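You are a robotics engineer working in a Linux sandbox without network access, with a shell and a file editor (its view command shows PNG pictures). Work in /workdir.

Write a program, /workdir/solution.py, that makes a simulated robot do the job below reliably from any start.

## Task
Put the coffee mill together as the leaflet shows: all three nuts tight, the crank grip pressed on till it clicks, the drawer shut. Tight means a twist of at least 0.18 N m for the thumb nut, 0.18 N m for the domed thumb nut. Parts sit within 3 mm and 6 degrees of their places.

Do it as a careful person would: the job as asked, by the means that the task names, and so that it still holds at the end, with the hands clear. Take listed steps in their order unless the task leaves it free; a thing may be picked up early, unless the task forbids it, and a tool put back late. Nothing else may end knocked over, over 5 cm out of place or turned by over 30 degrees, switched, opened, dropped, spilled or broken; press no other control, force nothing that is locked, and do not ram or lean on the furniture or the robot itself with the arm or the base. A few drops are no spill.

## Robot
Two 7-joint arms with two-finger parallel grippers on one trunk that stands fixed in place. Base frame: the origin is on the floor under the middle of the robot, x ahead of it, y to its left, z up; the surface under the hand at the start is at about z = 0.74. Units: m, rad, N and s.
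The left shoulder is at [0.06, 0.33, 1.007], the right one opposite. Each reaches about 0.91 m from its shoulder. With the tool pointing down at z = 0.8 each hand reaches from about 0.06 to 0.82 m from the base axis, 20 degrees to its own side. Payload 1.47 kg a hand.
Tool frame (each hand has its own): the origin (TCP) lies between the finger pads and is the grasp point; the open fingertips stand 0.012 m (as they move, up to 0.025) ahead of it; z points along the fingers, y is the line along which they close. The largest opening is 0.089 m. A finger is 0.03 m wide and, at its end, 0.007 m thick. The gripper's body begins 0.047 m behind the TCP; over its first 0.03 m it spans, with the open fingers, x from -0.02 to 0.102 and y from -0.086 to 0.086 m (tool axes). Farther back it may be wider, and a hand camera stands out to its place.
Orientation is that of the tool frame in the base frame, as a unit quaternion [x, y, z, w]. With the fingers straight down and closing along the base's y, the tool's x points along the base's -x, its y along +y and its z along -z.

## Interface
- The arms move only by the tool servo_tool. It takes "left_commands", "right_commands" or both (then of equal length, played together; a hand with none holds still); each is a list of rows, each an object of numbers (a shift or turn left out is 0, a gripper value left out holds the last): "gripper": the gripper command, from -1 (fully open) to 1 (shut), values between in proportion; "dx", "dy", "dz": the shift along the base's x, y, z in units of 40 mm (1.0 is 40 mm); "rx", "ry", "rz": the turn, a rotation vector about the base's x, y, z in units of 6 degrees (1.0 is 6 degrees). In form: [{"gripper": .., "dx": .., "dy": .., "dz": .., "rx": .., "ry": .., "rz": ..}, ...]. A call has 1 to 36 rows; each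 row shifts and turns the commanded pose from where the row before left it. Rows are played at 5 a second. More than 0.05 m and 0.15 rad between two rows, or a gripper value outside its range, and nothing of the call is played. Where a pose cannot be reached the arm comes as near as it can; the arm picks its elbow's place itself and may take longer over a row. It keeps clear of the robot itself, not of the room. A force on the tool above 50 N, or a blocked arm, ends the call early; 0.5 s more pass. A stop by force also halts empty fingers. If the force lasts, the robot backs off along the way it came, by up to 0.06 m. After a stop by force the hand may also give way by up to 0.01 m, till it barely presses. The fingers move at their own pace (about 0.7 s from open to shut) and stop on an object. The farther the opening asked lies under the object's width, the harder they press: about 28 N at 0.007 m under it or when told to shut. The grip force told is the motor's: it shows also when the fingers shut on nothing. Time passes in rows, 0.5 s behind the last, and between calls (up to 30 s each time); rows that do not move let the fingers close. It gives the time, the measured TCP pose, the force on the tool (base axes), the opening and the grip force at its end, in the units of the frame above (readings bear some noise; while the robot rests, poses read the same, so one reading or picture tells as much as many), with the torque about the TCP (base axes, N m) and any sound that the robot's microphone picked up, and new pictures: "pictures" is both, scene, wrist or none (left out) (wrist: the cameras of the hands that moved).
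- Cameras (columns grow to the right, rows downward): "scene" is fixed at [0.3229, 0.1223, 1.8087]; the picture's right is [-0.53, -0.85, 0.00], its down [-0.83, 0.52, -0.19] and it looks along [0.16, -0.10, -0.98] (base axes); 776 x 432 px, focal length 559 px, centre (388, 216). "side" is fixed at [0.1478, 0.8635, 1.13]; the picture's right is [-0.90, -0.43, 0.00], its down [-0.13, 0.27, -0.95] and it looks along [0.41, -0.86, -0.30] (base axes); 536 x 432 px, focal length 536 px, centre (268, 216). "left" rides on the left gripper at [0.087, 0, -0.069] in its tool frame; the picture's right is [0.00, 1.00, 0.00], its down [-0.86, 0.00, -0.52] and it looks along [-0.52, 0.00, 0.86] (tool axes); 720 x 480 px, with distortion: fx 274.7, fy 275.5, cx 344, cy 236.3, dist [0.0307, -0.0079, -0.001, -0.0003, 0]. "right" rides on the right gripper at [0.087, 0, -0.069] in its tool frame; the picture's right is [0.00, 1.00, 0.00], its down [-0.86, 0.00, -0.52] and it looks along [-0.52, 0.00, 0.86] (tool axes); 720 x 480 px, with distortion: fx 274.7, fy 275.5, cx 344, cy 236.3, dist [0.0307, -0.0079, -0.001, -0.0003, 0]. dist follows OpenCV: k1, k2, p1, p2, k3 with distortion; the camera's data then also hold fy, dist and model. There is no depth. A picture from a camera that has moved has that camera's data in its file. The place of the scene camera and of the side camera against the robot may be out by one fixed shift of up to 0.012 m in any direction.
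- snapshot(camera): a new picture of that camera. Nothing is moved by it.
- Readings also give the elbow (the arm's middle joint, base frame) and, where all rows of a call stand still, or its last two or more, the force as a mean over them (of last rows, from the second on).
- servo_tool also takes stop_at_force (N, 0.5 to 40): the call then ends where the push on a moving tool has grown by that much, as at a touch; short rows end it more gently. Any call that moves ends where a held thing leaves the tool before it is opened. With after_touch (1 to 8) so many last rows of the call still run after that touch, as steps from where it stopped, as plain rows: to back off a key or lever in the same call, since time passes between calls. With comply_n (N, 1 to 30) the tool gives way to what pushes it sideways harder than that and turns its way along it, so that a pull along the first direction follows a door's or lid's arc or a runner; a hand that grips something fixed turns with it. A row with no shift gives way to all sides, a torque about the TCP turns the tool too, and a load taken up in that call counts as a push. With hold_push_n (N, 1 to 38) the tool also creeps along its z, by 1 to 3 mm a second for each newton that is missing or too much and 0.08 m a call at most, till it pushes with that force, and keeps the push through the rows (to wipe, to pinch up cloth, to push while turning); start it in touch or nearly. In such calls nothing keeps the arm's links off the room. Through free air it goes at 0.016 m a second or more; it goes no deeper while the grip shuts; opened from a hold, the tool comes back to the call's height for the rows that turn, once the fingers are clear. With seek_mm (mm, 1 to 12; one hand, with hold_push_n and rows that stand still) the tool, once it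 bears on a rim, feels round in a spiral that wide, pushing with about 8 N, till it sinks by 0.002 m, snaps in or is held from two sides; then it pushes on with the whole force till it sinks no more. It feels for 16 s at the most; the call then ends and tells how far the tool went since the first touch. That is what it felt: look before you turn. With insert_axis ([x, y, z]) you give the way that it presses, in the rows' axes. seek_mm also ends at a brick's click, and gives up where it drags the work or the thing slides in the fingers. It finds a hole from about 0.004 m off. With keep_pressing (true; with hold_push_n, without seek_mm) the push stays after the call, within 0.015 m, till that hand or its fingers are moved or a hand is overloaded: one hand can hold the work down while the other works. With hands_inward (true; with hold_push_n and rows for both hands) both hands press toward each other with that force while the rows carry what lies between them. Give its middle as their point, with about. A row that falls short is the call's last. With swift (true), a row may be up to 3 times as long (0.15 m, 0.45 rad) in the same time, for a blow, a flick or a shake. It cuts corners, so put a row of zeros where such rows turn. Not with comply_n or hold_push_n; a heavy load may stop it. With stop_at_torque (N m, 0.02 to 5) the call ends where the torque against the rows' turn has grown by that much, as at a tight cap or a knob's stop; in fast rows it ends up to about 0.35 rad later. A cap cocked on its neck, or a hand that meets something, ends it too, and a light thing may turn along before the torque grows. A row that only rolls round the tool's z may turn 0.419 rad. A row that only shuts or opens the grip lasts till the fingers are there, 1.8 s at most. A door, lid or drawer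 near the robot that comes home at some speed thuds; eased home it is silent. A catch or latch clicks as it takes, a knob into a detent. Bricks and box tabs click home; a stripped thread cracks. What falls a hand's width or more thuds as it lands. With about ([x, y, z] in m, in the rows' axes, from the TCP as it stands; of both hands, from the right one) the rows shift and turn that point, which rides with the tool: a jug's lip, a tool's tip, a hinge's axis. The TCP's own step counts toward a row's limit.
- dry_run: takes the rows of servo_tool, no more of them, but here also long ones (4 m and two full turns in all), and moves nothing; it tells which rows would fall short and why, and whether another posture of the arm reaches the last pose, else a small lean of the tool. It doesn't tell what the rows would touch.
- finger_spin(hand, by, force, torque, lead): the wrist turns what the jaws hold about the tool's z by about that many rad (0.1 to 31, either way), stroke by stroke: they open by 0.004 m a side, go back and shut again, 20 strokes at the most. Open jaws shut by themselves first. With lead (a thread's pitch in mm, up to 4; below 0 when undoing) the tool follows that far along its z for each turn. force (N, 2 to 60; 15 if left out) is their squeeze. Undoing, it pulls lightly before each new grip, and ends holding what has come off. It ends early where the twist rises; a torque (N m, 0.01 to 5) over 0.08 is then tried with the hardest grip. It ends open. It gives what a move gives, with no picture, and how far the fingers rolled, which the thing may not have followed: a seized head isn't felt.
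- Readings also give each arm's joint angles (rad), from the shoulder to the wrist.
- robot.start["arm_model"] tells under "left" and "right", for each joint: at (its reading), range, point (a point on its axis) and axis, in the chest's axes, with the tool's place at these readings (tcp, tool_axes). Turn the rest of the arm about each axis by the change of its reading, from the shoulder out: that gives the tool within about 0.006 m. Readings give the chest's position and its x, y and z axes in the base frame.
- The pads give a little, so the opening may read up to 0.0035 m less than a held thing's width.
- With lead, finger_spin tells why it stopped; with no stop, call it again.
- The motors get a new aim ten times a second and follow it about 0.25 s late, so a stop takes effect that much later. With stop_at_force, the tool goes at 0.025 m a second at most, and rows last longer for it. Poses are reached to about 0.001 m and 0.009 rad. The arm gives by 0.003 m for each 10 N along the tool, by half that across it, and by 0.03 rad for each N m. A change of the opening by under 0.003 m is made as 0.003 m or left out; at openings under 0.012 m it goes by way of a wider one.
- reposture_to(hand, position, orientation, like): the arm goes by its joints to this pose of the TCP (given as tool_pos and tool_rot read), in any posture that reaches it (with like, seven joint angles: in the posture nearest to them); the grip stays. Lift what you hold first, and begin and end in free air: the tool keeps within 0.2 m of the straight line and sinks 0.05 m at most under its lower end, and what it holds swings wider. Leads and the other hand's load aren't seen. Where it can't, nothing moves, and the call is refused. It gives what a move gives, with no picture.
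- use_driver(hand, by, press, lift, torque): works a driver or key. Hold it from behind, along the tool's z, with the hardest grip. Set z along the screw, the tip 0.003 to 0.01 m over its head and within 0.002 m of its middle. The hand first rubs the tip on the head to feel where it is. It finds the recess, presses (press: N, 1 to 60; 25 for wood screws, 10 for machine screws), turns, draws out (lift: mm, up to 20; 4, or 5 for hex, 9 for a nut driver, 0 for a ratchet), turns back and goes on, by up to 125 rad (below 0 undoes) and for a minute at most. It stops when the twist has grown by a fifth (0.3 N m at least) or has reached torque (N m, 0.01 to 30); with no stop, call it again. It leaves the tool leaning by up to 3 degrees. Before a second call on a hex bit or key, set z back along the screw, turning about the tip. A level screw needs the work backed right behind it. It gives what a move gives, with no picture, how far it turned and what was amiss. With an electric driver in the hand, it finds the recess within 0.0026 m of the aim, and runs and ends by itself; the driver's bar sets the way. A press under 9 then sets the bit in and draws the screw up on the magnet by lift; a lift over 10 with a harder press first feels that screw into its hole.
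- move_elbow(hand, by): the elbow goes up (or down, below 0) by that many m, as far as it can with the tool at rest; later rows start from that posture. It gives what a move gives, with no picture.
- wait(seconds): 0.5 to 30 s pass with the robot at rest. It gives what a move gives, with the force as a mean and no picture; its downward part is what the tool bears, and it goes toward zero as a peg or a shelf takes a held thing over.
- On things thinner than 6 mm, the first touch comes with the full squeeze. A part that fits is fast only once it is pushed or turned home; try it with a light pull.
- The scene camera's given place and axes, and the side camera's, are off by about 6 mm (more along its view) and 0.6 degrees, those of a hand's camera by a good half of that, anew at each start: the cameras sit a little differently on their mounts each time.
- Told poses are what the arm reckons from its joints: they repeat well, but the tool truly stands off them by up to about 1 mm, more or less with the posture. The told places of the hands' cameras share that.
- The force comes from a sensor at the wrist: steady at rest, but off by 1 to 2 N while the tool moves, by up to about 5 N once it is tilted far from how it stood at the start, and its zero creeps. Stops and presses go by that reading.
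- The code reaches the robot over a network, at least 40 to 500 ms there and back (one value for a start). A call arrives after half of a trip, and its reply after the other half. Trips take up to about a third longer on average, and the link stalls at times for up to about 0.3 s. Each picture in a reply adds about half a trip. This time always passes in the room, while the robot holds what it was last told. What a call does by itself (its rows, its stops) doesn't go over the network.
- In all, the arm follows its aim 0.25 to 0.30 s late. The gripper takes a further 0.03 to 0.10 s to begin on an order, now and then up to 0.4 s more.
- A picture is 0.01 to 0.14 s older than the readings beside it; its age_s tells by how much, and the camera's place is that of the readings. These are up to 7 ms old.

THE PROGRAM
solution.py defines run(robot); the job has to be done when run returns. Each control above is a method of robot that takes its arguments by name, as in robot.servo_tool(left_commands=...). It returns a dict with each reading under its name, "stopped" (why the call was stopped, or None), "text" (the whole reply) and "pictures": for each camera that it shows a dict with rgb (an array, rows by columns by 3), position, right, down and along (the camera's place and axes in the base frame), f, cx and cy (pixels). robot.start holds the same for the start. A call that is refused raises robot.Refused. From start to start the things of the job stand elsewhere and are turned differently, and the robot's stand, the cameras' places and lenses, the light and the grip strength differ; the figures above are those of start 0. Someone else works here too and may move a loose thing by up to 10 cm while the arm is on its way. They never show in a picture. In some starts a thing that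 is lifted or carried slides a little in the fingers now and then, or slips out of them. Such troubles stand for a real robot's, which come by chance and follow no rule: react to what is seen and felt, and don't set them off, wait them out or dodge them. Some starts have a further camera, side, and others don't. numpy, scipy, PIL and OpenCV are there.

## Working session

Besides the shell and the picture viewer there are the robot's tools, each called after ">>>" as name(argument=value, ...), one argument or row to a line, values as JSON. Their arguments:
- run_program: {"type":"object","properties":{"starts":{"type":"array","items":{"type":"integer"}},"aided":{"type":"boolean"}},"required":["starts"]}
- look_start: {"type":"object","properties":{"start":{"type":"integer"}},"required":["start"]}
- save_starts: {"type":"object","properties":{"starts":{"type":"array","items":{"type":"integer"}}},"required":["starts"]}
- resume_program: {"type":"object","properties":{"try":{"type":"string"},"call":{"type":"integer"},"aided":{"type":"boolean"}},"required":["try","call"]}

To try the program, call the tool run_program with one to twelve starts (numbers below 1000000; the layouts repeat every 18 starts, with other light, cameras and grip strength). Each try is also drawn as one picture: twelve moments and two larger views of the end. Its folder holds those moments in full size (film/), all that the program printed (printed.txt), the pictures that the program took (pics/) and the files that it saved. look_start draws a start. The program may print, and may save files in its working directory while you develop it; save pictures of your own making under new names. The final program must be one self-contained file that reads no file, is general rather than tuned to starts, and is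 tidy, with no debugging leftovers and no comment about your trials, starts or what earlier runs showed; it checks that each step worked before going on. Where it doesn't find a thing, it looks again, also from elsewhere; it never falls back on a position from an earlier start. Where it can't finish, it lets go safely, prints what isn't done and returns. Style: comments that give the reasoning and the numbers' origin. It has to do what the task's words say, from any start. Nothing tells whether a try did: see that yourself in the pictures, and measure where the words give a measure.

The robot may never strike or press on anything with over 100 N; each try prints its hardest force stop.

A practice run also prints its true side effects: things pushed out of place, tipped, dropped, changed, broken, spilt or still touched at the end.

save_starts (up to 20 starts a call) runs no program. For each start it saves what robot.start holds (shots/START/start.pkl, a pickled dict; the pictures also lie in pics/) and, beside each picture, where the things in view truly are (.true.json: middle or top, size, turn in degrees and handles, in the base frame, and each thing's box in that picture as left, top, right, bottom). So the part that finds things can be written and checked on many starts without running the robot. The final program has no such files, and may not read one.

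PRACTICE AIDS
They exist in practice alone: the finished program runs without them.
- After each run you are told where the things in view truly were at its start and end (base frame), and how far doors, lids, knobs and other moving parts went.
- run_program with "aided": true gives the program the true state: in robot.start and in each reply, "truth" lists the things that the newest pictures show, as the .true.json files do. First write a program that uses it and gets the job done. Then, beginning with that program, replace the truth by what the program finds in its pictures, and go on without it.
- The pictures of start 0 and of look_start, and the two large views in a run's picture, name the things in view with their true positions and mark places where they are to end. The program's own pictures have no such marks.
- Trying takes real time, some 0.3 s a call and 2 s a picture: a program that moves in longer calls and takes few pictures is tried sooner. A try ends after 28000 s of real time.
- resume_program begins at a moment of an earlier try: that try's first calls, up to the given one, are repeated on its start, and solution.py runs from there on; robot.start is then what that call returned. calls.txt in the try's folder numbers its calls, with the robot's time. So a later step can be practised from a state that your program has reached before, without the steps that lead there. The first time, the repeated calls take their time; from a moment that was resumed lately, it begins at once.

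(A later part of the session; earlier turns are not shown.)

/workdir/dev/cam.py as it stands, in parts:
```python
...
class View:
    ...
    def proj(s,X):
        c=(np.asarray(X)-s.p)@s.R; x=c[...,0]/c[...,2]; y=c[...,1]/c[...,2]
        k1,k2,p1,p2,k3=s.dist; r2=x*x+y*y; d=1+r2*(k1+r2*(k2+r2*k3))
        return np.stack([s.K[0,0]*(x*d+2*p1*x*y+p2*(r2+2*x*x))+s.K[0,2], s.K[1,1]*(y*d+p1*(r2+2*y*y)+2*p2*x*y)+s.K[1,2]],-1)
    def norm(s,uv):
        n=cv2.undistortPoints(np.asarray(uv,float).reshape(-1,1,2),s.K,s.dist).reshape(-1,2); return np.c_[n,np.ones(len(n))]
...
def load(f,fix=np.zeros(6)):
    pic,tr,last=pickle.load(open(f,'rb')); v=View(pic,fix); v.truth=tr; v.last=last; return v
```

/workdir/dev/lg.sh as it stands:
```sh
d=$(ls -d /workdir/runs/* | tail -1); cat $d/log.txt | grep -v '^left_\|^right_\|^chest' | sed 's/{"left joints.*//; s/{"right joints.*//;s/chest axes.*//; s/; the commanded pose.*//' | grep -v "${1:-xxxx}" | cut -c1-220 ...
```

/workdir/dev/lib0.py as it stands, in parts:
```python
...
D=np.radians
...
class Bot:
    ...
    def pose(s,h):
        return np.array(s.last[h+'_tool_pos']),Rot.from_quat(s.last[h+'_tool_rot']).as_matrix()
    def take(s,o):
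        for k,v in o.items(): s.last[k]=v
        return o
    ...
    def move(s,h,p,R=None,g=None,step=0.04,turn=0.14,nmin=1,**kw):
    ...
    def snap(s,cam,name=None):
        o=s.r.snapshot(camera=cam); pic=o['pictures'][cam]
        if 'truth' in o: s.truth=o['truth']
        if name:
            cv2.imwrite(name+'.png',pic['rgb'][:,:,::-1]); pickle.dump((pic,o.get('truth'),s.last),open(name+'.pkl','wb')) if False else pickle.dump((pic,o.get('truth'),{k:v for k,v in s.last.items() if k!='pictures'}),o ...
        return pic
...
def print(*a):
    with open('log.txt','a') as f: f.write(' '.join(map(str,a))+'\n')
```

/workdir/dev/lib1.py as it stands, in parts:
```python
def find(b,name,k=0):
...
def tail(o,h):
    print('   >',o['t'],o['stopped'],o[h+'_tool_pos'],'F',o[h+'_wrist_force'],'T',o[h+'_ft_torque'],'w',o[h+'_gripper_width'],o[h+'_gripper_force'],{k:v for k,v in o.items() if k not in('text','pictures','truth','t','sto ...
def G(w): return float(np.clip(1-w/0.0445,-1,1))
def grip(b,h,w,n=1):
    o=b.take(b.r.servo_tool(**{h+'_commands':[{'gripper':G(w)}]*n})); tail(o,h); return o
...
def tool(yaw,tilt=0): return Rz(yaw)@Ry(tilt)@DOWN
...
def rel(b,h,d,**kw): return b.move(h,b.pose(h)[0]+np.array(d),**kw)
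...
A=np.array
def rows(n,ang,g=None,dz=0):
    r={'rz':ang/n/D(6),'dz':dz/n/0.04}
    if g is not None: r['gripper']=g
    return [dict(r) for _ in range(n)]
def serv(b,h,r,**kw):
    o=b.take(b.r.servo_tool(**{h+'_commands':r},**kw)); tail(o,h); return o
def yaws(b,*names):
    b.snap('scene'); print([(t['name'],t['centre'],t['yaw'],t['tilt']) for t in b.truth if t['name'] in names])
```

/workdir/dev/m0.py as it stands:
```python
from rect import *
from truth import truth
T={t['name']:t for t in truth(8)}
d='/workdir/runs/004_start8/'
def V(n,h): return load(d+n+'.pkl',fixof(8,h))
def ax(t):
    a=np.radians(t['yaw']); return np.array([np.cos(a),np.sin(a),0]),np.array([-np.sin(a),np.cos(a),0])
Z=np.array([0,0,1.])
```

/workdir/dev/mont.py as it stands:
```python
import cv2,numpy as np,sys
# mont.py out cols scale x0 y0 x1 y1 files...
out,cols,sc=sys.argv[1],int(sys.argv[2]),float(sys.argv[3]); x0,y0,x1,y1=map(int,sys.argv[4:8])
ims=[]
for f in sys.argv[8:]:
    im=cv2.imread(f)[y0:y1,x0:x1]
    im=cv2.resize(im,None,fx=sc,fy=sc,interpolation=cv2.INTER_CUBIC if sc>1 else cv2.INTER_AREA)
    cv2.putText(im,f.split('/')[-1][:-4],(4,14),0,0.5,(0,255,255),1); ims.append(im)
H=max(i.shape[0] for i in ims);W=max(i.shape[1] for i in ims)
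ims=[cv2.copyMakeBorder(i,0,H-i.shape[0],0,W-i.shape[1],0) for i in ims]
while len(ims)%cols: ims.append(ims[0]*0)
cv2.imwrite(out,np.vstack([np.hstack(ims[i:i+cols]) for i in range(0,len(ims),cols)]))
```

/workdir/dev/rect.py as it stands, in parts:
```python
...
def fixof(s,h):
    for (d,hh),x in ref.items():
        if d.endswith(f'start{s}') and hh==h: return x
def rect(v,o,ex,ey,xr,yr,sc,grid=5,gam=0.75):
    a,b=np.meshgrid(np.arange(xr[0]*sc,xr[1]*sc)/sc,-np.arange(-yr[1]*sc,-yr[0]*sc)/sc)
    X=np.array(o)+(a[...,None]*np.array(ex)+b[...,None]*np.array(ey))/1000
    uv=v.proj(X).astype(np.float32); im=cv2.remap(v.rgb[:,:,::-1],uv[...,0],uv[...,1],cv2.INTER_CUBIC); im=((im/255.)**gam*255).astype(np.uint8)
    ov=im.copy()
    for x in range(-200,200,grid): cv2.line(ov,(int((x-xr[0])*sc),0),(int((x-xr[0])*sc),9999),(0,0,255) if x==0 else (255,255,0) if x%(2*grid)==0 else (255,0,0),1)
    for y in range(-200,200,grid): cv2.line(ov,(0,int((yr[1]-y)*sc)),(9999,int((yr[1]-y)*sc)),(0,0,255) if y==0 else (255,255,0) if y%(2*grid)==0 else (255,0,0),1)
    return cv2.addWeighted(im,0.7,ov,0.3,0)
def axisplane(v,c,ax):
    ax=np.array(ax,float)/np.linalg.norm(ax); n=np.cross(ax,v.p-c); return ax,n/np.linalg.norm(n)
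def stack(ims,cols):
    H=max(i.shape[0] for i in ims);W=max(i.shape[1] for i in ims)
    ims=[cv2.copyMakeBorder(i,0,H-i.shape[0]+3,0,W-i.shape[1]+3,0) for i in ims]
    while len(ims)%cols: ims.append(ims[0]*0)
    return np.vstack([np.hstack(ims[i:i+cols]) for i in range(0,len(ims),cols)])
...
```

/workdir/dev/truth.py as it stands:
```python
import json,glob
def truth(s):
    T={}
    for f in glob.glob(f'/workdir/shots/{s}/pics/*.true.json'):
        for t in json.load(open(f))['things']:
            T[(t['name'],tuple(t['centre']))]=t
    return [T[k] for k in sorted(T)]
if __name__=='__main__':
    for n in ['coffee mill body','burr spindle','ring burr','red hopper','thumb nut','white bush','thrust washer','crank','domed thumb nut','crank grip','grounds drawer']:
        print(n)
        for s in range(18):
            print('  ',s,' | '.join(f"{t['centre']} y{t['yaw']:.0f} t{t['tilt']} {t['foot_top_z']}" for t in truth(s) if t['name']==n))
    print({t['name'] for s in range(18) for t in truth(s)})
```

```bash
cd /workdir; sh dev/lg.sh;  d=$(ls -d runs/* | tail -1); python dev/mont.py view/m.png 3 0.6 0 0 720 480 $d/h?.png
```

```text
right to [0.5322 0.1192 1.0256] err [-0.2  0.4 -1.4] [-0.2  0.1 -0.2] F [-0.2, 0.2, 0.1] T [-0.05, -0.04, -0.01] w 0.0336 t 347.2
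truth burr spindle [0.532, 0.12, 0.864] -155.0 1 [0.804, 0.924]
truth crank [0.528, 0.077, 0.902] -95.0 3 [0.889, 0.914]
right to [ 0.5159 -0.0643  1.017 ] err [ 0.1 -0.3  1.7] [ 0.1 -0.1  0. ] F [-0.1, 0.0, -0.5] T [-0.02, -0.02, -0.01] w 0.0336 t 349.8
[[-0.02980902 -0.9961947   0.08189961]
 [-0.34071865  0.08715574  0.93611681]
 [-0.93969262  0.         -0.34202014]]
right to [ 0.5159 -0.0643  1.017 ] err [ 1.1 -1.3 -0.5] [  0.   0. -15.] F [0.1, -0.1, -0.1] T [0.0, 0.01, 0.0] w 0.0336 t 354.3
right to [ 0.518  -0.0396  0.9244] err [ -1.8 -25.2  85.6] [-64.7  14.6 -12.7] F [-0.5, -0.1, -0.1] T [0.0, -0.08, -0.01] w 0.0256 t 355.2
right to [0.5234 0.0213 0.9021] err [ -6.2 -83.3 101.8] [-62.6  14.5 -12. ] F [0.1, -0.2, -0.1] T [0.01, 0.0, 0.01] w 0.0256 t 356.1
truth domed thumb nut [0.532, 0.119, 0.929] 138.0 1 [0.918, 0.94]
left to [0.5364 0.1698 1.02  ] err [-0.9 -0.8  0.1] [0.1 0.3 0.1] F [0.0, -0.3, 0.0] T [0.04, -0.02, 0.02] w 0.0344 t 361.5
left to [0.532 0.12  1.   ] err [0.5 0.1 0. ] [-0.1 -0.3  0.3] F [0.0, 0.0, 0.3] T [0.01, -0.02, 0.0] w 0.0344 t 362.7
left to [0.532 0.12  0.947] err [-0.3 -0.2  0.6] [-0.  -0.1  0. ] F [-0.1, -0.1, 0.2] T [0.03, -0.02, 0.0] w 0.0344 t 365.5
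   > 367.4 None [0.5317, 0.1198, 0.9477] F [-0.9, -0.8, 0.3] T [-0.05, 0.02, -0.01] w 0.0248 21.6 {'left hand out of reach, approached as far as the arm can': 'row 3 (row 3: joint 7 at its end (1 is at the shoulder); sho
[('coffee mill body', [0.532, 0.12, 0.791], 179.0, 0), ('burr spindle', [0.532, 0.12, 0.864], 179.0, 0), ('crank', [0.51, 0.084, 0.902], -121.0, 2), ('domed thumb nut', [0.532, 0.12, 0.929], 107.0, 0)]
   > 371.7 None [0.5316, 0.1194, 0.9471] F [-2.1, -1.3, 0.0] T [-0.04, 0.05, 0.01] w 0.0248 21.7 
   > 375.6 None [0.5319, 0.1197, 0.9467] F [-0.5, -0.5, 1.0] T [0.0, 0.14, 0.0] w 0.0248 19.2 
   > 379.6 None [0.5316, 0.1196, 0.946] F [-1.9, -0.4, -0.3] T [0.03, 0.09, 0.01] w 0.0248 19.5 
[('coffee mill body', [0.532, 0.12, 0.791], 179.0, 0), ('burr spindle', [0.532, 0.12, 0.864], -129.0, 0), ('crank', [0.547, 0.081, 0.902], -69.0, 3), ('domed thumb nut', [0.532, 0.12, 0.929], 106.0, 0)]
   > 383.7 None [0.5315, 0.1198, 0.9456] F [-1.4, -0.9, 2.7] T [0.0, 0.06, 0.02] w 0.0248 19.2 
   > 388.1 None [0.5315, 0.1195, 0.9452] F [-1.8, -1.3, 2.8] T [-0.03, 0.09, 0.02] w 0.0248 19.6 
   > 392.6 None [0.5314, 0.1195, 0.9446] F [-1.8, -1.9, 0.3] T [-0.1, 0.09, 0.01] w 0.0244 17.1 
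[('coffee mill body', [0.532, 0.12, 0.791], 179.0, 0), ('burr spindle', [0.531, 0.12, 0.864], 5.0, 0), ('crank', [0.549, 0.159, 0.902], 66.0, 3), ('domed thumb nut', [0.532, 0.121, 0.928], 105.0, 0)]
   > 396.6 None [0.5312, 0.1195, 0.9445] F [-1.6, -0.9, 2.4] T [-0.06, 0.01, 0.02] w 0.0244 18.9 
   > 400.8 None [0.5314, 0.1197, 0.9433] F [-1.9, -1.6, -0.2] T [-0.01, -0.02, 0.0] w 0.0244 16.4 
   > 404.7 None [0.5314, 0.1197, 0.9429] F [-2.0, -1.1, 0.0] T [-0.1, 0.0, 0.0] w 0.0244 16.1 
[('coffee mill body', [0.532, 0.12, 0.791], 179.0, 0), ('burr spindle', [0.532, 0.12, 0.864], 143.0, 0), ('crank', [0.493, 0.104, 0.902], -157.0, 2), ('domed thumb nut', [0.532, 0.121, 0.928], 103.0, 0)]
   > 408.8 None [0.5313, 0.12, 0.9427] F [-2.4, -1.5, 0.2] T [-0.06, 0.12, 0.01] w 0.0244 16.2 
   > 412.7 None [0.5313, 0.1198, 0.9421] F [-1.5, -0.6, -0.2] T [-0.07, -0.02, 0.0] w 0.0244 16.9 
   > 416.7 None [0.5314, 0.1195, 0.9418] F [-0.7, -0.2, -0.1] T [0.0, -0.08, -0.01] w 0.0244 17.0 
[('coffee mill body', [0.532, 0.12, 0.791], 179.0, 0), ('burr spindle', [0.532, 0.12, 0.864], -170.0, 0), ('crank', [0.517, 0.081, 0.902], -110.0, 2), ('domed thumb nut', [0.532, 0.12, 0.928], 103.0, 0)]
   > 420.7 None [0.531, 0.1197, 0.9415] F [-0.9, -0.7, 2.2] T [-0.08, 0.05, 0.01] w 0.0244 16.7 
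   > 424.7 None [0.5312, 0.1196, 0.9408] F [-1.6, -1.5, 1.6] T [-0.06, 0.15, 0.02] w 0.0244 16.7 
   > 428.6 None [0.5313, 0.1199, 0.9403] F [-1.7, -1.0, 1.6] T [-0.03, 0.01, -0.01] w 0.0244 16.4 
[('coffee mill body', [0.532, 0.12, 0.791], 179.0, 0), ('burr spindle', [0.532, 0.12, 0.864], -79.0, 0), ('crank', [0.572, 0.107, 0.902], -19.0, 2), ('domed thumb nut', [0.532, 0.12, 0.928], 102.0, 0)]
   > 432.7 None [0.5311, 0.1195, 0.9393] F [-1.1, -1.2, -0.3] T [-0.09, 0.1, 0.01] w 0.0244 16.8 
   > 436.7 None [0.5313, 0.1195, 0.9389] F [-1.7, -1.6, 0.0] T [-0.1, 0.04, 0.02] w 0.0244 16.4 
   > 440.7 None [0.5312, 0.1197, 0.9388] F [-2.0, -0.9, 1.7] T [-0.08, -0.02, 0.0] w 0.0239 16.8 
[('coffee mill body', [0.532, 0.12, 0.791], 179.0, 0), ('burr spindle', [0.532, 0.12, 0.864], 9.0, 0), ('crank', [0.546, 0.16, 0.902], 69.0, 2), ('domed thumb nut', [0.532, 0.12, 0.927], 102.0, 0)]
   > 444.7 None [0.5312, 0.1199, 0.9383] F [-0.6, -1.0, 2.2] T [-0.04, 0.02, -0.02] w 0.0244 17.0 
   > 448.7 None [0.5313, 0.1195, 0.9378] F [-1.6, -1.4, 1.7] T [-0.13, 0.17, -0.01] w 0.0239 16.7 
   > 453.1 None [0.5313, 0.1193, 0.9367] F [-1.2, -1.6, 0.0] T [-0.04, 0.08, 0.02] w 0.0239 16.8 
[('coffee mill body', [0.532, 0.12, 0.791], 179.0, 0), ('burr spindle', [0.532, 0.12, 0.864], 173.0, 0), ('crank', [0.506, 0.087, 0.902], -127.0, 2), ('domed thumb nut', [0.532, 0.121, 0.927], 101.0, 0)]
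   > 457.1 None [0.5316, 0.1199, 0.9369] F [-1.6, -0.8, 2.4] T [-0.02, 0.12, 0.01] w 0.0239 17.2 
   > 461.4 None [0.5318, 0.1199, 0.9364] F [-3.0, -0.9, 2.5] T [0.03, 0.12, 0.01] w 0.0239 17.0 
   > 465.3 None [0.5315, 0.1196, 0.9358] F [-1.3, -0.7, 2.2] T [-0.07, 0.08, 0.0] w 0.0239 17.0 
[('coffee mill body', [0.532, 0.12, 0.791], 179.0, 0), ('burr spindle', [0.532, 0.12, 0.864], -87.0, 0), ('crank', [0.569, 0.101, 0.902], -27.0, 2), ('domed thumb nut', [0.532, 0.12, 0.927], 100.0, 0)]
   > 469.4 None [0.5314, 0.1196, 0.9352] F [-1.6, -1.3, 1.1] T [-0.09, 0.12, 0.01] w 0.0239 17.1 
   > 473.3 None [0.5314, 0.1198, 0.9348] F [-1.7, -1.2, 2.2] T [-0.01, 0.08, 0.0] w 0.0239 16.6 
   > 477.5 None [0.5312, 0.1197, 0.9341] F [-1.7, -1.3, -0.2] T [-0.05, 0.04, -0.01] w 0.0239 16.8 
[('coffee mill body', [0.532, 0.12, 0.791], 179.0, 0), ('burr spindle', [0.532, 0.12, 0.864], -20.0, 0), ('crank', [0.564, 0.147, 0.902], 40.0, 2), ('domed thumb nut', [0.532, 0.12, 0.926], 100.0, 0)]
   > 481.5 None [0.5312, 0.1196, 0.9336] F [-1.7, -1.5, 0.0] T [-0.05, 0.07, 0.01] w 0.0239 16.3 
   > 485.7 None [0.5312, 0.1199, 0.9333] F [-2.2, -1.7, -0.1] T [0.0, 0.05, 0.0] w 0.0239 16.9 
   > 488.5 None [0.532, 0.1203, 0.9334] F [-0.1, -0.1, -0.2] T [0.01, -0.03, -0.01] w 0.0344 0.0 
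   > 489.7 None [0.5316, 0.1199, 0.933] F [-0.2, -0.2, -0.3] T [0.03, -0.04, -0.01] w 0.0344 0.2 
   > 490.9 None [0.5314, 0.1199, 0.9328] F [-1.6, -0.5, -0.2] T [0.03, 0.01, 0.0] w 0.0248 28.0 
   > 491.6 None [0.5314, 0.1201, 0.9328] F [-2.0, -1.5, -0.3] T [-0.02, -0.01, 0.01] w 0.0248 27.7 
[('coffee mill body', [0.532, 0.12, 0.791], 179.0, 0), ('burr spindle', [0.532, 0.12, 0.864], 129.0, 0), ('crank', [0.49, 0.114, 0.902], -171.0, 2), ('domed thumb nut', [0.532, 0.12, 0.926], -142.0, 0)]
   > 492.5 None [0.5313, 0.1201, 0.9328] F [-1.1, -0.7, 0.0] T [0.05, -0.05, 0.01] w 0.0248 27.6 
[('coffee mill body', [0.532, 0.12, 0.791], 179.0, 0), ('burr spindle', [0.532, 0.12, 0.864], 127.0, 0), ('crank', [0.49, 0.115, 0.902], -173.0, 2), ('domed thumb nut', [0.532, 0.12, 0.926], -144.0, 0)]
   > 493.4 None [0.5313, 0.1201, 0.9328] F [-0.6, -0.6, -0.2] T [0.09, -0.04, 0.01] w 0.0248 28.0 
[('coffee mill body', [0.532, 0.12, 0.791], 179.0, 0), ('burr spindle', [0.532, 0.12, 0.864], 125.0, 0), ('crank', [0.49, 0.117, 0.902], -175.0, 2), ('domed thumb nut', [0.532, 0.12, 0.926], -147.0, 0)]
   > 494.2 None [0.5312, 0.1202, 0.9328] F [-0.5, -0.4, -0.2] T [0.02, -0.03, 0.02] w 0.0248 27.9 
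[('coffee mill body', [0.532, 0.12, 0.791], 179.0, 0), ('burr spindle', [0.532, 0.12, 0.864], 123.0, 0), ('crank', [0.49, 0.118, 0.902], -177.0, 2), ('domed thumb nut', [0.532, 0.12, 0.926], -148.0, 0)]
   > 495.1 None [0.5316, 0.1197, 0.9328] F [-1.9, 0.4, 0.1] T [0.08, -0.05, 0.01] w 0.0248 28.3 
[('coffee mill body', [0.532, 0.12, 0.791], 179.0, 0), ('burr spindle', [0.532, 0.12, 0.864], 121.0, 0), ('crank', [0.49, 0.119, 0.902], -179.0, 2), ('domed thumb nut', [0.532, 0.12, 0.926], -151.0, 0)]
   > 496.0 None [0.5315, 0.1201, 0.9328] F [-0.9, -0.4, -0.2] T [0.04, 0.0, 0.01] w 0.0248 28.5 
[('coffee mill body', [0.532, 0.12, 0.791], 179.0, 0), ('burr spindle', [0.532, 0.12, 0.864], 119.0, 0), ('crank', [0.49, 0.121, 0.902], 179.0, 2), ('domed thumb nut', [0.532, 0.12, 0.926], -153.0, 0)]
   > 496.8 None [0.5314, 0.1201, 0.9328] F [-0.6, -0.6, -0.2] T [0.08, -0.02, 0.01] w 0.0248 27.9 
[('coffee mill body', [0.532, 0.12, 0.791], 179.0, 0), ('burr spindle', [0.532, 0.12, 0.864], 117.0, 0), ('crank', [0.49, 0.122, 0.902], 177.0, 2), ('domed thumb nut', [0.532, 0.12, 0.926], -154.0, 0)]
   > 497.7 None [0.5312, 0.1201, 0.9328] F [-0.6, -0.1, -0.2] T [0.02, -0.03, 0.01] w 0.0248 27.9 
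[('coffee mill body', [0.532, 0.12, 0.791], 179.0, 0), ('burr spindle', [0.532, 0.12, 0.864], 115.0, 0), ('crank', [0.49, 0.124, 0.902], 175.0, 2), ('domed thumb nut', [0.532, 0.12, 0.926], -157.0, 0)]
   > 498.5 None [0.5315, 0.1198, 0.9328] F [-2.2, 0.2, 0.2] T [0.06, 0.0, 0.02] w 0.0248 28.1 
[('coffee mill body', [0.532, 0.12, 0.791], 179.0, 0), ('burr spindle', [0.532, 0.12, 0.864], 113.0, 0), ('crank', [0.49, 0.125, 0.902], 173.0, 2), ('domed thumb nut', [0.532, 0.12, 0.926], -159.0, 0)]
   > 499.4 None [0.5312, 0.1198, 0.9328] F [-1.9, -1.9, -0.2] T [-0.01, -0.01, 0.02] w 0.0248 27.4 
[('coffee mill body', [0.532, 0.12, 0.791], 179.0, 0), ('burr spindle', [0.532, 0.12, 0.864], 111.0, 0), ('crank', [0.49, 0.126, 0.902], 171.0, 2), ('domed thumb nut', [0.532, 0.12, 0.926], -161.0, 0)]
   > 500.3 None [0.5312, 0.1202, 0.9328] F [-2.2, -2.2, -0.2] T [-0.05, -0.02, 0.01] w 0.0248 27.9 
[('coffee mill body', [0.532, 0.12, 0.791], 179.0, 0), ('burr spindle', [0.532, 0.12, 0.864], 109.0, 0), ('crank', [0.49, 0.128, 0.902], 169.0, 2), ('domed thumb nut', [0.532, 0.12, 0.926], -162.0, 0)]
   > 501.1 None [0.5313, 0.12, 0.9328] F [-2.5, -2.3, -0.2] T [0.0, -0.03, 0.01] w 0.0248 28.0 
[('coffee mill body', [0.532, 0.12, 0.791], 179.0, 0), ('burr spindle', [0.532, 0.12, 0.864], 109.0, 0), ('crank', [0.491, 0.128, 0.902], 169.0, 2), ('domed thumb nut', [0.532, 0.12, 0.926], -165.0, 0)]
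   > 502.2 None [0.5318, 0.1205, 0.933] F [-0.4, -0.2, -0.2] T [0.04, -0.08, 0.0] w 0.0356 0.2 
394 502.3 s snapshot
```

View /workdir/view/m.png

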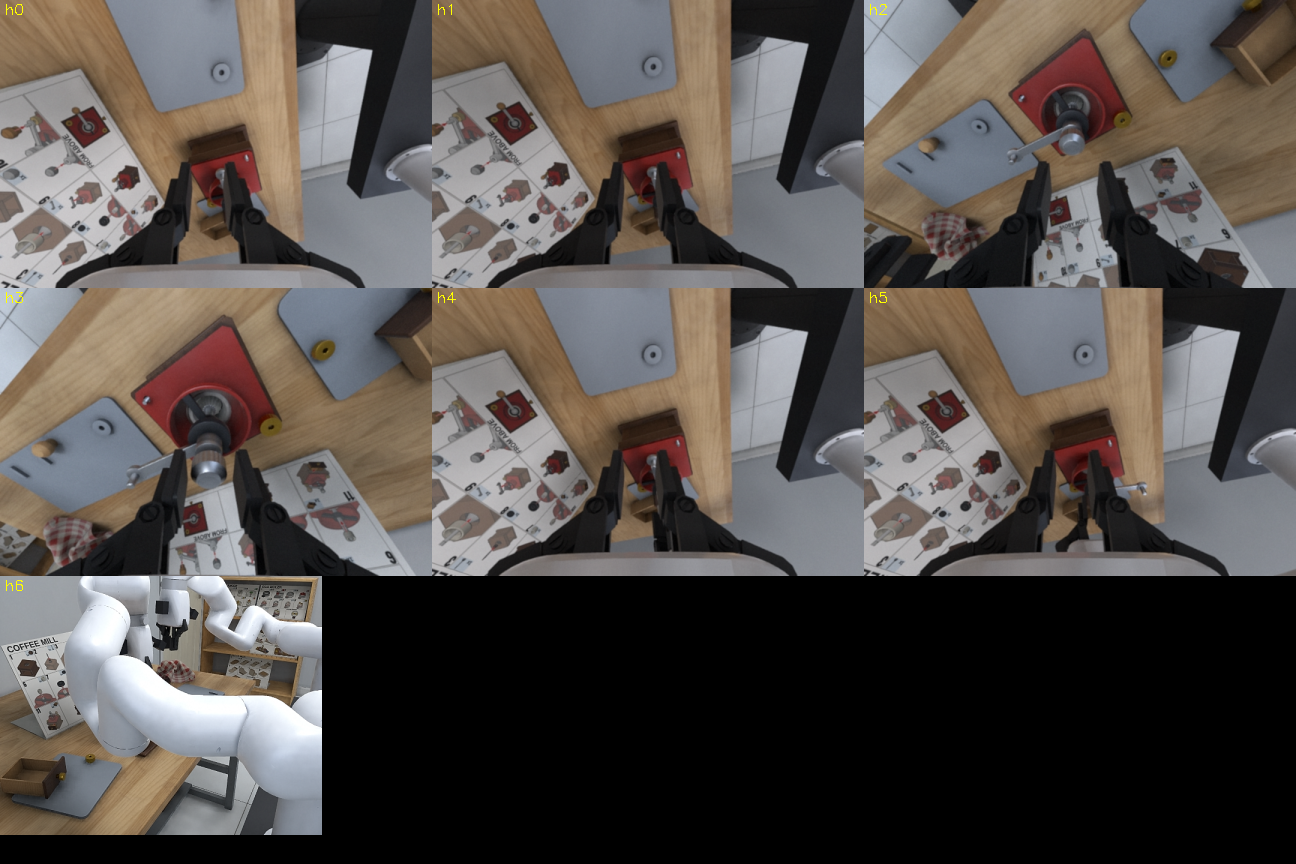

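```bash
cd /workdir/dev
cat >> lib1.py <<'E'
def split(h,p,R):
    z=R[:,2]; ax=np.cross([0,0,-1.],z); n=np.linalg.norm(ax)
    sw=ax/max(n,1e-9)*math.atan2(n,-z[2]); Q=Rot.from_rotvec(-sw).as_matrix()@R
    s=1 if h=='left' else -1; rad=math.atan2(p[1]-s*0.33,p[0]-0.06); y=math.atan2(-Q[0,1],Q[1,1])
    return sw,rad,s*(y-rad)
UN={}
def go(b,h,p,R=None,g=None,step=0.04,**kw):
    p0,R0=b.pose(h); R=R0 if R is None else R; s=1 if h=='left' else -1; p=A(p)
    sw0,r0,y0=split(h,p0,R0); sw1,r1,y1=split(h,p,R)
    j7=b.last[h+'_joint angles'][6]; print('   j',b.last[h+'_joint angles'],round(np.degrees(y0)%360),b.last[h+'_elbow'])
    y0=(y0+D(15))%(2*np.pi)-D(15); y1=(y1+D(15))%(2*np.pi)-D(15)
    y0=r0+s*y0; y1=r1+s*y1
    n=int(max(np.linalg.norm(p-p0)/step,(abs(y1-y0)+np.linalg.norm(sw1-sw0))/0.145))+1
    Rs=[Rot.from_rotvec(sw0+(sw1-sw0)*k/n).as_matrix()@tool(y0+(y1-y0)*k/n) for k in range(n+1)]
    rr=[]
    for k in range(n):
        r=dict(zip(('dx','dy','dz'),map(float,(p-p0)/n/0.04))); r.update(zip(('rx','ry','rz'),map(float,Rot.from_matrix(Rs[k+1]@Rs[k].T).as_rotvec()/D(6))))
        if g is not None: r['gripper']=g
        rr.append(r)
    while rr:
        o=b.take(b.r.servo_tool(**{h+'_commands':rr[:36]},**kw)); rr=rr[36:]
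        if o['stopped']: print('stopped',o['stopped']); break
    q,Q=b.pose(h)
    print(h,'to',np.round(p,4),'err',np.round((q-p)*1000,1),np.round(np.degrees(Rot.from_matrix(Q@R.T).as_rotvec()),1),'F',o[h+'_wrist_force'],[(k,v) for k,v in o.items() if 'reach' in k or 'short' in k])
    return o
E
cat > e2.py <<'E'
def run(robot):
    b=Bot(robot); h='right'
    rel(b,h,[0,0,0.08]); c,_=find(b,'burr spindle'); s,a=find(b,'crank'); u=A([np.cos(a),np.sin(a),0])
    pin=A([c[0],c[1],0.897])+0.085*u
    b.move(h,pin+u*0.1+A([0,0,0.12]))
    R=tool(a,D(75))
    go(b,h,pin+u*0.1+A([0,0,0.1]),R,g=G(0.026))
    go(b,h,pin-R[:,2]*0.08); b.snap(h,'h0')
    go(b,h,pin-R[:,2]*0.015,R,stop_at_force=4); b.snap(h,'h1')
    h='left'; S=D(120); d,_=find(b,'domed thumb nut')
    yaw=a+S/2+D(160)-D(0)
    yaw=a+np.pi+S/2+np.pi
    go(b,h,A([c[0]-u[0]*0.1,c[1]-u[1]*0.1,1.02]),tool(yaw),g=G(0.034)); go(b,h,A([c[0],c[1],1.0])); b.snap(h,'h2')
    go(b,h,A([c[0],c[1],0.947]),stop_at_force=4); b.snap(h,'h3'); b.snap('right','h4')
    for k in range(20):
        o=b.take(robot.servo_tool(left_commands=[{'gripper':G(0.018)}]+rows(5,-S,dz=-0.0002),stop_at_torque=0.12))
        if k%4==0 or o['stopped']: tail(o,h); print(o['right_wrist_force']); yaws(b,'crank','domed thumb nut','burr spindle')
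        if o['stopped']: break
        b.take(robot.servo_tool(left_commands=[{'gripper':G(0.034)}]+rows(5,S)))
    if o['stopped']:
        grip(b,h,0.034); serv(b,h,rows(3,D(40))); grip(b,h,0)
        for k in range(8):
            o=serv(b,h,rows(1,-D(3))); print(o['right_wrist_force'])
    yaws(b,'crank','domed thumb nut','burr spindle','coffee mill body')
    grip(b,h,0.036); b.snap('right','h5'); b.snap('side','h6')
E
cat lib0.py lib1.py e2.py > ../solution.py; python - <<'E'
import numpy as np
# tool(yaw): camera lies toward yaw+180.  a=-95 -> camera away from crank is yaw=a
print(((-95+60)+24)%360, ((-95-60)+24)%360)
E
```

```text
349 229
```

>>> resume_program(
  try="016_start3",
  call=278,
  aided=true,
)

```text
start 3: the program ran to its end; ended at 473 s after 75 calls; force stops 0; side effects: none; picture: runs/018_start3/film.png
truly, at the start (base frame, m): coffee mill body middle [0.604, 0.097, 0.791], turned 167.0 degrees; burr spindle middle [0.464, -0.033, 0.808], turned -80.0 degrees; ring burr middle [0.577, -0.044, 0.76], turned 65.0 degrees; red hopper middle [0.541, -0.295, 0.772], turned -96.0 degrees; white bush middle [0.5, 0.443, 0.754], turned 64.0 degrees; thrust washer middle [0.575, -0.168, 0.752], turned -96.0 degrees; crank middle [0.454, -0.279, 0.764], turned -96.0 degrees; grounds drawer middle [0.625, 0.41, 0.772], turned -70.0 degrees; thumb nut middle [0.507, 0.385, 0.756], turned -12.0 degrees; thumb nut middle [0.575, 0.282, 0.756], turned -13.0 degrees; domed thumb nut middle [0.508, -0.16, 0.759], turned -100.0 degrees; crank grip middle [0.446, -0.192, 0.765], turned -10.0 degrees; grey drying board middle [0.522, -0.203, 0.748], turned -96.0 degrees
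truly, at the end (base frame, m): coffee mill body middle [0.532, 0.12, 0.791], turned 179.0 degrees; burr spindle middle [0.531, 0.12, 0.864], turned -164.0 degrees; ring burr middle [0.532, 0.121, 0.824], turned 64.0 degrees; red hopper middle [0.531, 0.12, 0.85], turned 179.0 degrees; thrust washer middle [0.531, 0.12, 0.89], turned -99.0 degrees; crank middle [0.527, 0.078, 0.903], turned -97.0 degrees; grounds drawer middle [0.625, 0.41, 0.772], turned -70.0 degrees; thumb nut middle [0.585, 0.172, 0.839], turned -31.0 degrees; thumb nut middle [0.575, 0.282, 0.756], turned -13.0 degrees; domed thumb nut middle [0.531, 0.12, 0.923], turned 166.0 degrees; crank grip middle [0.446, -0.192, 0.765], turned -10.0 degrees; grey drying board middle [0.522, -0.203, 0.748], turned -96.0 degrees; grey drying board middle [0.566, 0.366, 0.744], turned -79.0 degrees; coffee mill leaflet middle [0.842, 0.028, 0.873], turned -97.0 degrees
```

```bash
cd /workdir; sh dev/lg.sh;  d=$(ls -d runs/* | tail -1); python dev/mont.py view/m.png 3 0.6 0 0 720 480 $d/h[012356].png
```

```text
right to [0.5322 0.1192 1.0256] err [-0.2  0.4 -1.4] [-0.2  0.1 -0.2] F [-0.2, 0.2, 0.1] T [-0.05, -0.04, -0.01] w 0.0336 t 347.2
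truth burr spindle [0.532, 0.12, 0.864] -155.0 1 [0.804, 0.924]
truth crank [0.528, 0.077, 0.902] -95.0 3 [0.889, 0.914]
right to [ 0.5159 -0.0643  1.017 ] err [ 0.1 -0.3  1.7] [ 0.1 -0.1  0. ] F [-0.1, 0.0, -0.5] T [-0.02, -0.02, -0.01] w 0.0336 t 349.8
   j [0.447, 0.171, 0.089, 1.684, -0.019, 1.288, -1.555] 90 [0.1489, -0.282, 1.2869]
right to [ 0.5159 -0.0643  0.997 ] err [ 1.2 -0.3  1.6] [-0.   0.1  0.1] F [0.1, -0.2, 0.5] []
   j [0.185, 0.106, -0.068, 2.229, 1.52, 1.251, -2.297] 125 [0.1429, -0.318, 1.2929]
right to [ 0.5179 -0.0417  0.9177] err [-0.4 -0.1 -0.9] [0.1 0.  0.1] F [0.2, -0.2, -0.1] []
   j [0.272, 0.298, -0.103, 2.22, 1.642, 1.234, -2.491] 127 [0.1928, -0.299, 1.2719]
right to [0.5233 0.0209 0.9009] err [-0.4  0.3  0. ] [-0.   0.1  0.1] F [0.2, 0.0, 0.1] []
truth domed thumb nut [0.532, 0.119, 0.929] 138.0 1 [0.918, 0.94]
   j [0.112, -0.393, -0.145, 2.328, -0.059, 1.204, -1.576] 87 [-0.003, 0.3449, 1.2981]
left to [0.5407 0.2196 1.02  ] err [-1.3 -0.2 -0.1] [ 0.2  0.2 -0.2] F [-0.1, 0.1, -0.2] []
   j [-0.068, 0.052, 0.302, 1.829, -0.017, 1.267, 2.768] 338 [0.126, 0.3191, 1.297]
left to [0.532 0.12  1.   ] err [-1.8 -2.6 -1.7] [-0.  -0.1  0.1] F [0.0, -0.2, 0.1] []
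   j [-0.679, 0.375, 1.283, 1.772, -0.379, 1.281, -3.056] 349 [0.1862, 0.367, 1.2741]
left to [0.532 0.12  0.947] err [0.5 0.8 0.2] [ 0.1 -0.1 -0. ] F [0.0, -0.1, 0.0] []
   > 380.7 None [0.5315, 0.1197, 0.9473] F [-2.9, -2.0, 1.2] T [-0.09, 0.03, 0.0] w 0.0248 21.2 {'left hand out of reach, approached as far as the arm can': 'row 3 (row 3: joint 7 at its end (1 is at the shoulder); short
[-0.1, -0.6, 0.4]
[('burr spindle', [0.532, 0.12, 0.864], -165.0, 0), ('crank', [0.527, 0.079, 0.904], -97.0, 0), ('domed thumb nut', [0.532, 0.12, 0.929], 106.0, 0)]
   > 398.4 None [0.5317, 0.1193, 0.947] F [-2.6, -3.7, 0.0] T [-0.04, -0.07, 0.03] w 0.0244 19.4 
[-0.2, -0.5, 0.5]
[('burr spindle', [0.531, 0.12, 0.864], -165.0, 1), ('crank', [0.526, 0.079, 0.904], -97.0, 1), ('domed thumb nut', [0.531, 0.121, 0.928], -16.0, 1)]
   > 417.9 None [0.5314, 0.1188, 0.9463] F [-2.3, -3.1, 0.0] T [-0.08, -0.03, 0.04] w 0.0244 16.9 
[0.1, -0.5, 0.6]
[('burr spindle', [0.531, 0.12, 0.864], -165.0, 1), ('crank', [0.526, 0.079, 0.904], -97.0, 1), ('domed thumb nut', [0.531, 0.121, 0.926], -139.0, 1)]
   > 435.5 None [0.5314, 0.1192, 0.9464] F [-0.2, -5.0, -0.2] T [-0.07, -0.05, 0.02] w 0.0239 16.9 
[0.3, -0.6, 0.8]
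[('burr spindle', [0.531, 0.12, 0.864], -165.0, 1), ('crank', [0.526, 0.079, 0.904], -97.0, 1), ('domed thumb nut', [0.531, 0.121, 0.925], 100.0, 1)]
   > 453.6 None [0.531, 0.1195, 0.9464] F [-1.7, -3.8, -0.2] T [-0.05, 0.01, 0.03] w 0.0239 16.7 
[0.3, -0.6, 0.7]
[('burr spindle', [0.531, 0.12, 0.864], -165.0, 1), ('crank', [0.526, 0.079, 0.904], -97.0, 1), ('domed thumb nut', [0.531, 0.121, 0.924], -21.0, 1)]
   > 462.1 stopped in row 5 (left hand): the torque grew by the amount asked
[1.0, -0.5, 0.7]
[('burr spindle', [0.532, 0.12, 0.864], -161.0, 0), ('crank', [0.529, 0.078, 0.903], -93.0, 0), ('domed thumb nut', [0.532, 0.12, 0.923], -173.0, 0)]
   > 463.2 None [0.5326, 0.1205, 0.9466] F [-0.2, 0.0, -0.1] T [-0.01, -0.05, 0.0] w 0.0344 0.1 
   > 464.4 None [0.5325, 0.1206, 0.9465] F [0.0, 0.1, -0.4] T [-0.02, -0.02, 0.0] w 0.0344 0.1 
   > 465.6 None [0.5325, 0.1206, 0.9465] F [-0.2, -0.1, -0.4] T [0.0, -0.02, 0.0] w 0.0248 28.3 
   > 466.3 None [0.5324, 0.1206, 0.9465] F [-0.3, -0.4, -0.2] T [0.06, -0.04, 0.01] w 0.0248 28.3 
[0.3, -0.5, 0.6]
   > 467.1 None [0.5324, 0.1206, 0.9465] F [-0.3, -0.4, -0.2] T [0.05, -0.04, 0.05] w 0.0248 27.8 
[-0.3, -0.3, 0.6]
   > 467.9 None [0.5324, 0.1206, 0.9465] F [0.0, -0.3, -0.4] T [-0.01, -0.03, 0.09] w 0.0248 27.5 
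[-0.8, -0.1, 0.7]
   > 468.7 None [0.5324, 0.1205, 0.9465] F [0.0, -0.7, -0.1] T [0.04, -0.02, 0.13] w 0.0248 27.9 
[-1.2, 0.1, 0.4]
   > 469.4 None [0.5325, 0.1205, 0.9465] F [0.6, -0.8, -0.4] T [-0.04, -0.05, 0.16] w 0.0248 28.1 
[-2.0, 0.1, 0.4]
   > 470.2 None [0.5326, 0.1204, 0.9465] F [0.2, -0.6, 0.0] T [0.01, -0.03, 0.21] w 0.0248 27.9 
[-2.3, 0.0, 0.6]
   > 471.0 None [0.5326, 0.1203, 0.9465] F [-0.1, -0.6, -0.2] T [0.02, -0.05, 0.27] w 0.0248 28.1 
[-2.6, 0.1, 0.6]
   > 471.8 None [0.5327, 0.1202, 0.9465] F [0.4, -0.5, 0.0] T [-0.01, 0.0, 0.27] w 0.0248 27.9 
[-3.0, -0.2, 0.5]
[('coffee mill body', [0.532, 0.12, 0.791], 179.0, 0), ('burr spindle', [0.532, 0.12, 0.864], -166.0, 0), ('crank', [0.525, 0.078, 0.903], -99.0, 0), ('domed thumb nut', [0.532, 0.12, 0.923], 164.0, 0)]
   > 472.8 None [0.5327, 0.1202, 0.9465] F [-0.2, 0.0, -0.1] T [0.01, -0.05, 0.0] w 0.036 0.1 
353 473.0 s snapshot
```

View /workdir/view/m.png

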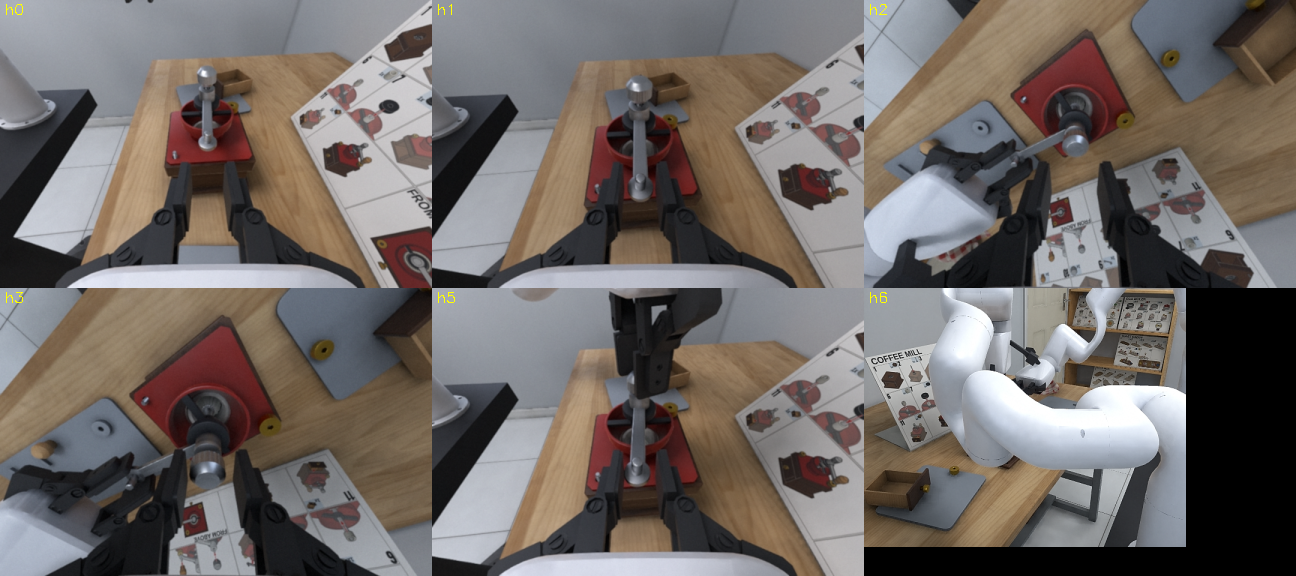

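```bash
cd /workdir/dev
cat > m1.py <<'E'
from m0 import *
import glob
ims=[]
def side(s,name,part,h,z0,hw=22,top=42,k=1):
    d=glob.glob(f'/workdir/runs/00[67]_start{s}')[0]; T=[t for t in pickle.load(open(d+'/truth.pkl','rb')) if t['name']==name]
    best=None
    for f in glob.glob(d+'/*.pkl'):
        if 'truth' in f or '/s2' in f: continue
        hh='left' if any(n in f.split('/')[-1] for n in('c_thumb','bush','drawer','body','left')) else 'right'
        v=load(f,fixof(s,hh))
        for t in T:
            c=np.array(t['centre']); r=c-v.p; dist=np.linalg.norm(r); uv=v.proj(c)
            if r@v.R[:,2]<0.05 or not(30<uv[0]<690 and 30<uv[1]<270): continue
            sc=np.hypot(*r[:2])/dist/(r@v.R[:,2])
            if best is None or sc>best[0]: best=(sc,v,t,f,np.degrees(np.arcsin(-r[2]/dist)))
    _,v,t,f,el=best; c=np.array(t['centre']); print(name,s,f.split('/')[-1],round(el),t['tilt'])
    e,n=axisplane(v,c,Z); ims.append(rect(v,[c[0],c[1],t['foot_top_z'][0]],n,e,(-hw,hw),(-15,top),7,gam=0.8))
for s in(3,0,11,13): side(s,'crank grip','','',0,top=48)
for s in(3,0,11,2): side(s,'domed thumb nut','','',0,top=48)
cv2.imwrite('/workdir/view/m.png',stack(ims,4))
E
python m1.py; cd ..; python dev/mont.py view/a.png 4 2 270 20 450 260 runs/004_start8/{grip,dome,nut,bush}_0_1.png;  python dev/mont.py view/b.png 4 2.5 270 0 420 260 runs/007_start16/c_crank_grip*.png runs/006_start2/c_domed*.png; python -c "
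import cv2,numpy as np,sys
sys.path.insert(0,'dev')
from rect import stack
cv2.imwrite('view/a.png',stack([cv2.imread('view/a.png'),cv2.imread('view/b.png')],1))"
```

```text
crank grip 3 c_ring_burr_-44_0.pkl 48 0
crank grip 0 c_coffee_mill_body_98_0.pkl 47 0
crank grip 11 c_domed_thumb_nut_-206_1.pkl 62 0
crank grip 13 c_crank_-201_1.pkl 53 0
domed thumb nut 3 c_ring_burr_-44_1.pkl 47 0
domed thumb nut 0 c_burr_spindle_-31_1.pkl 53 0
domed thumb nut 11 c_crank_-118_0.pkl 53 0
domed thumb nut 2 c_crank_grip_-172_0.pkl 55 173
```

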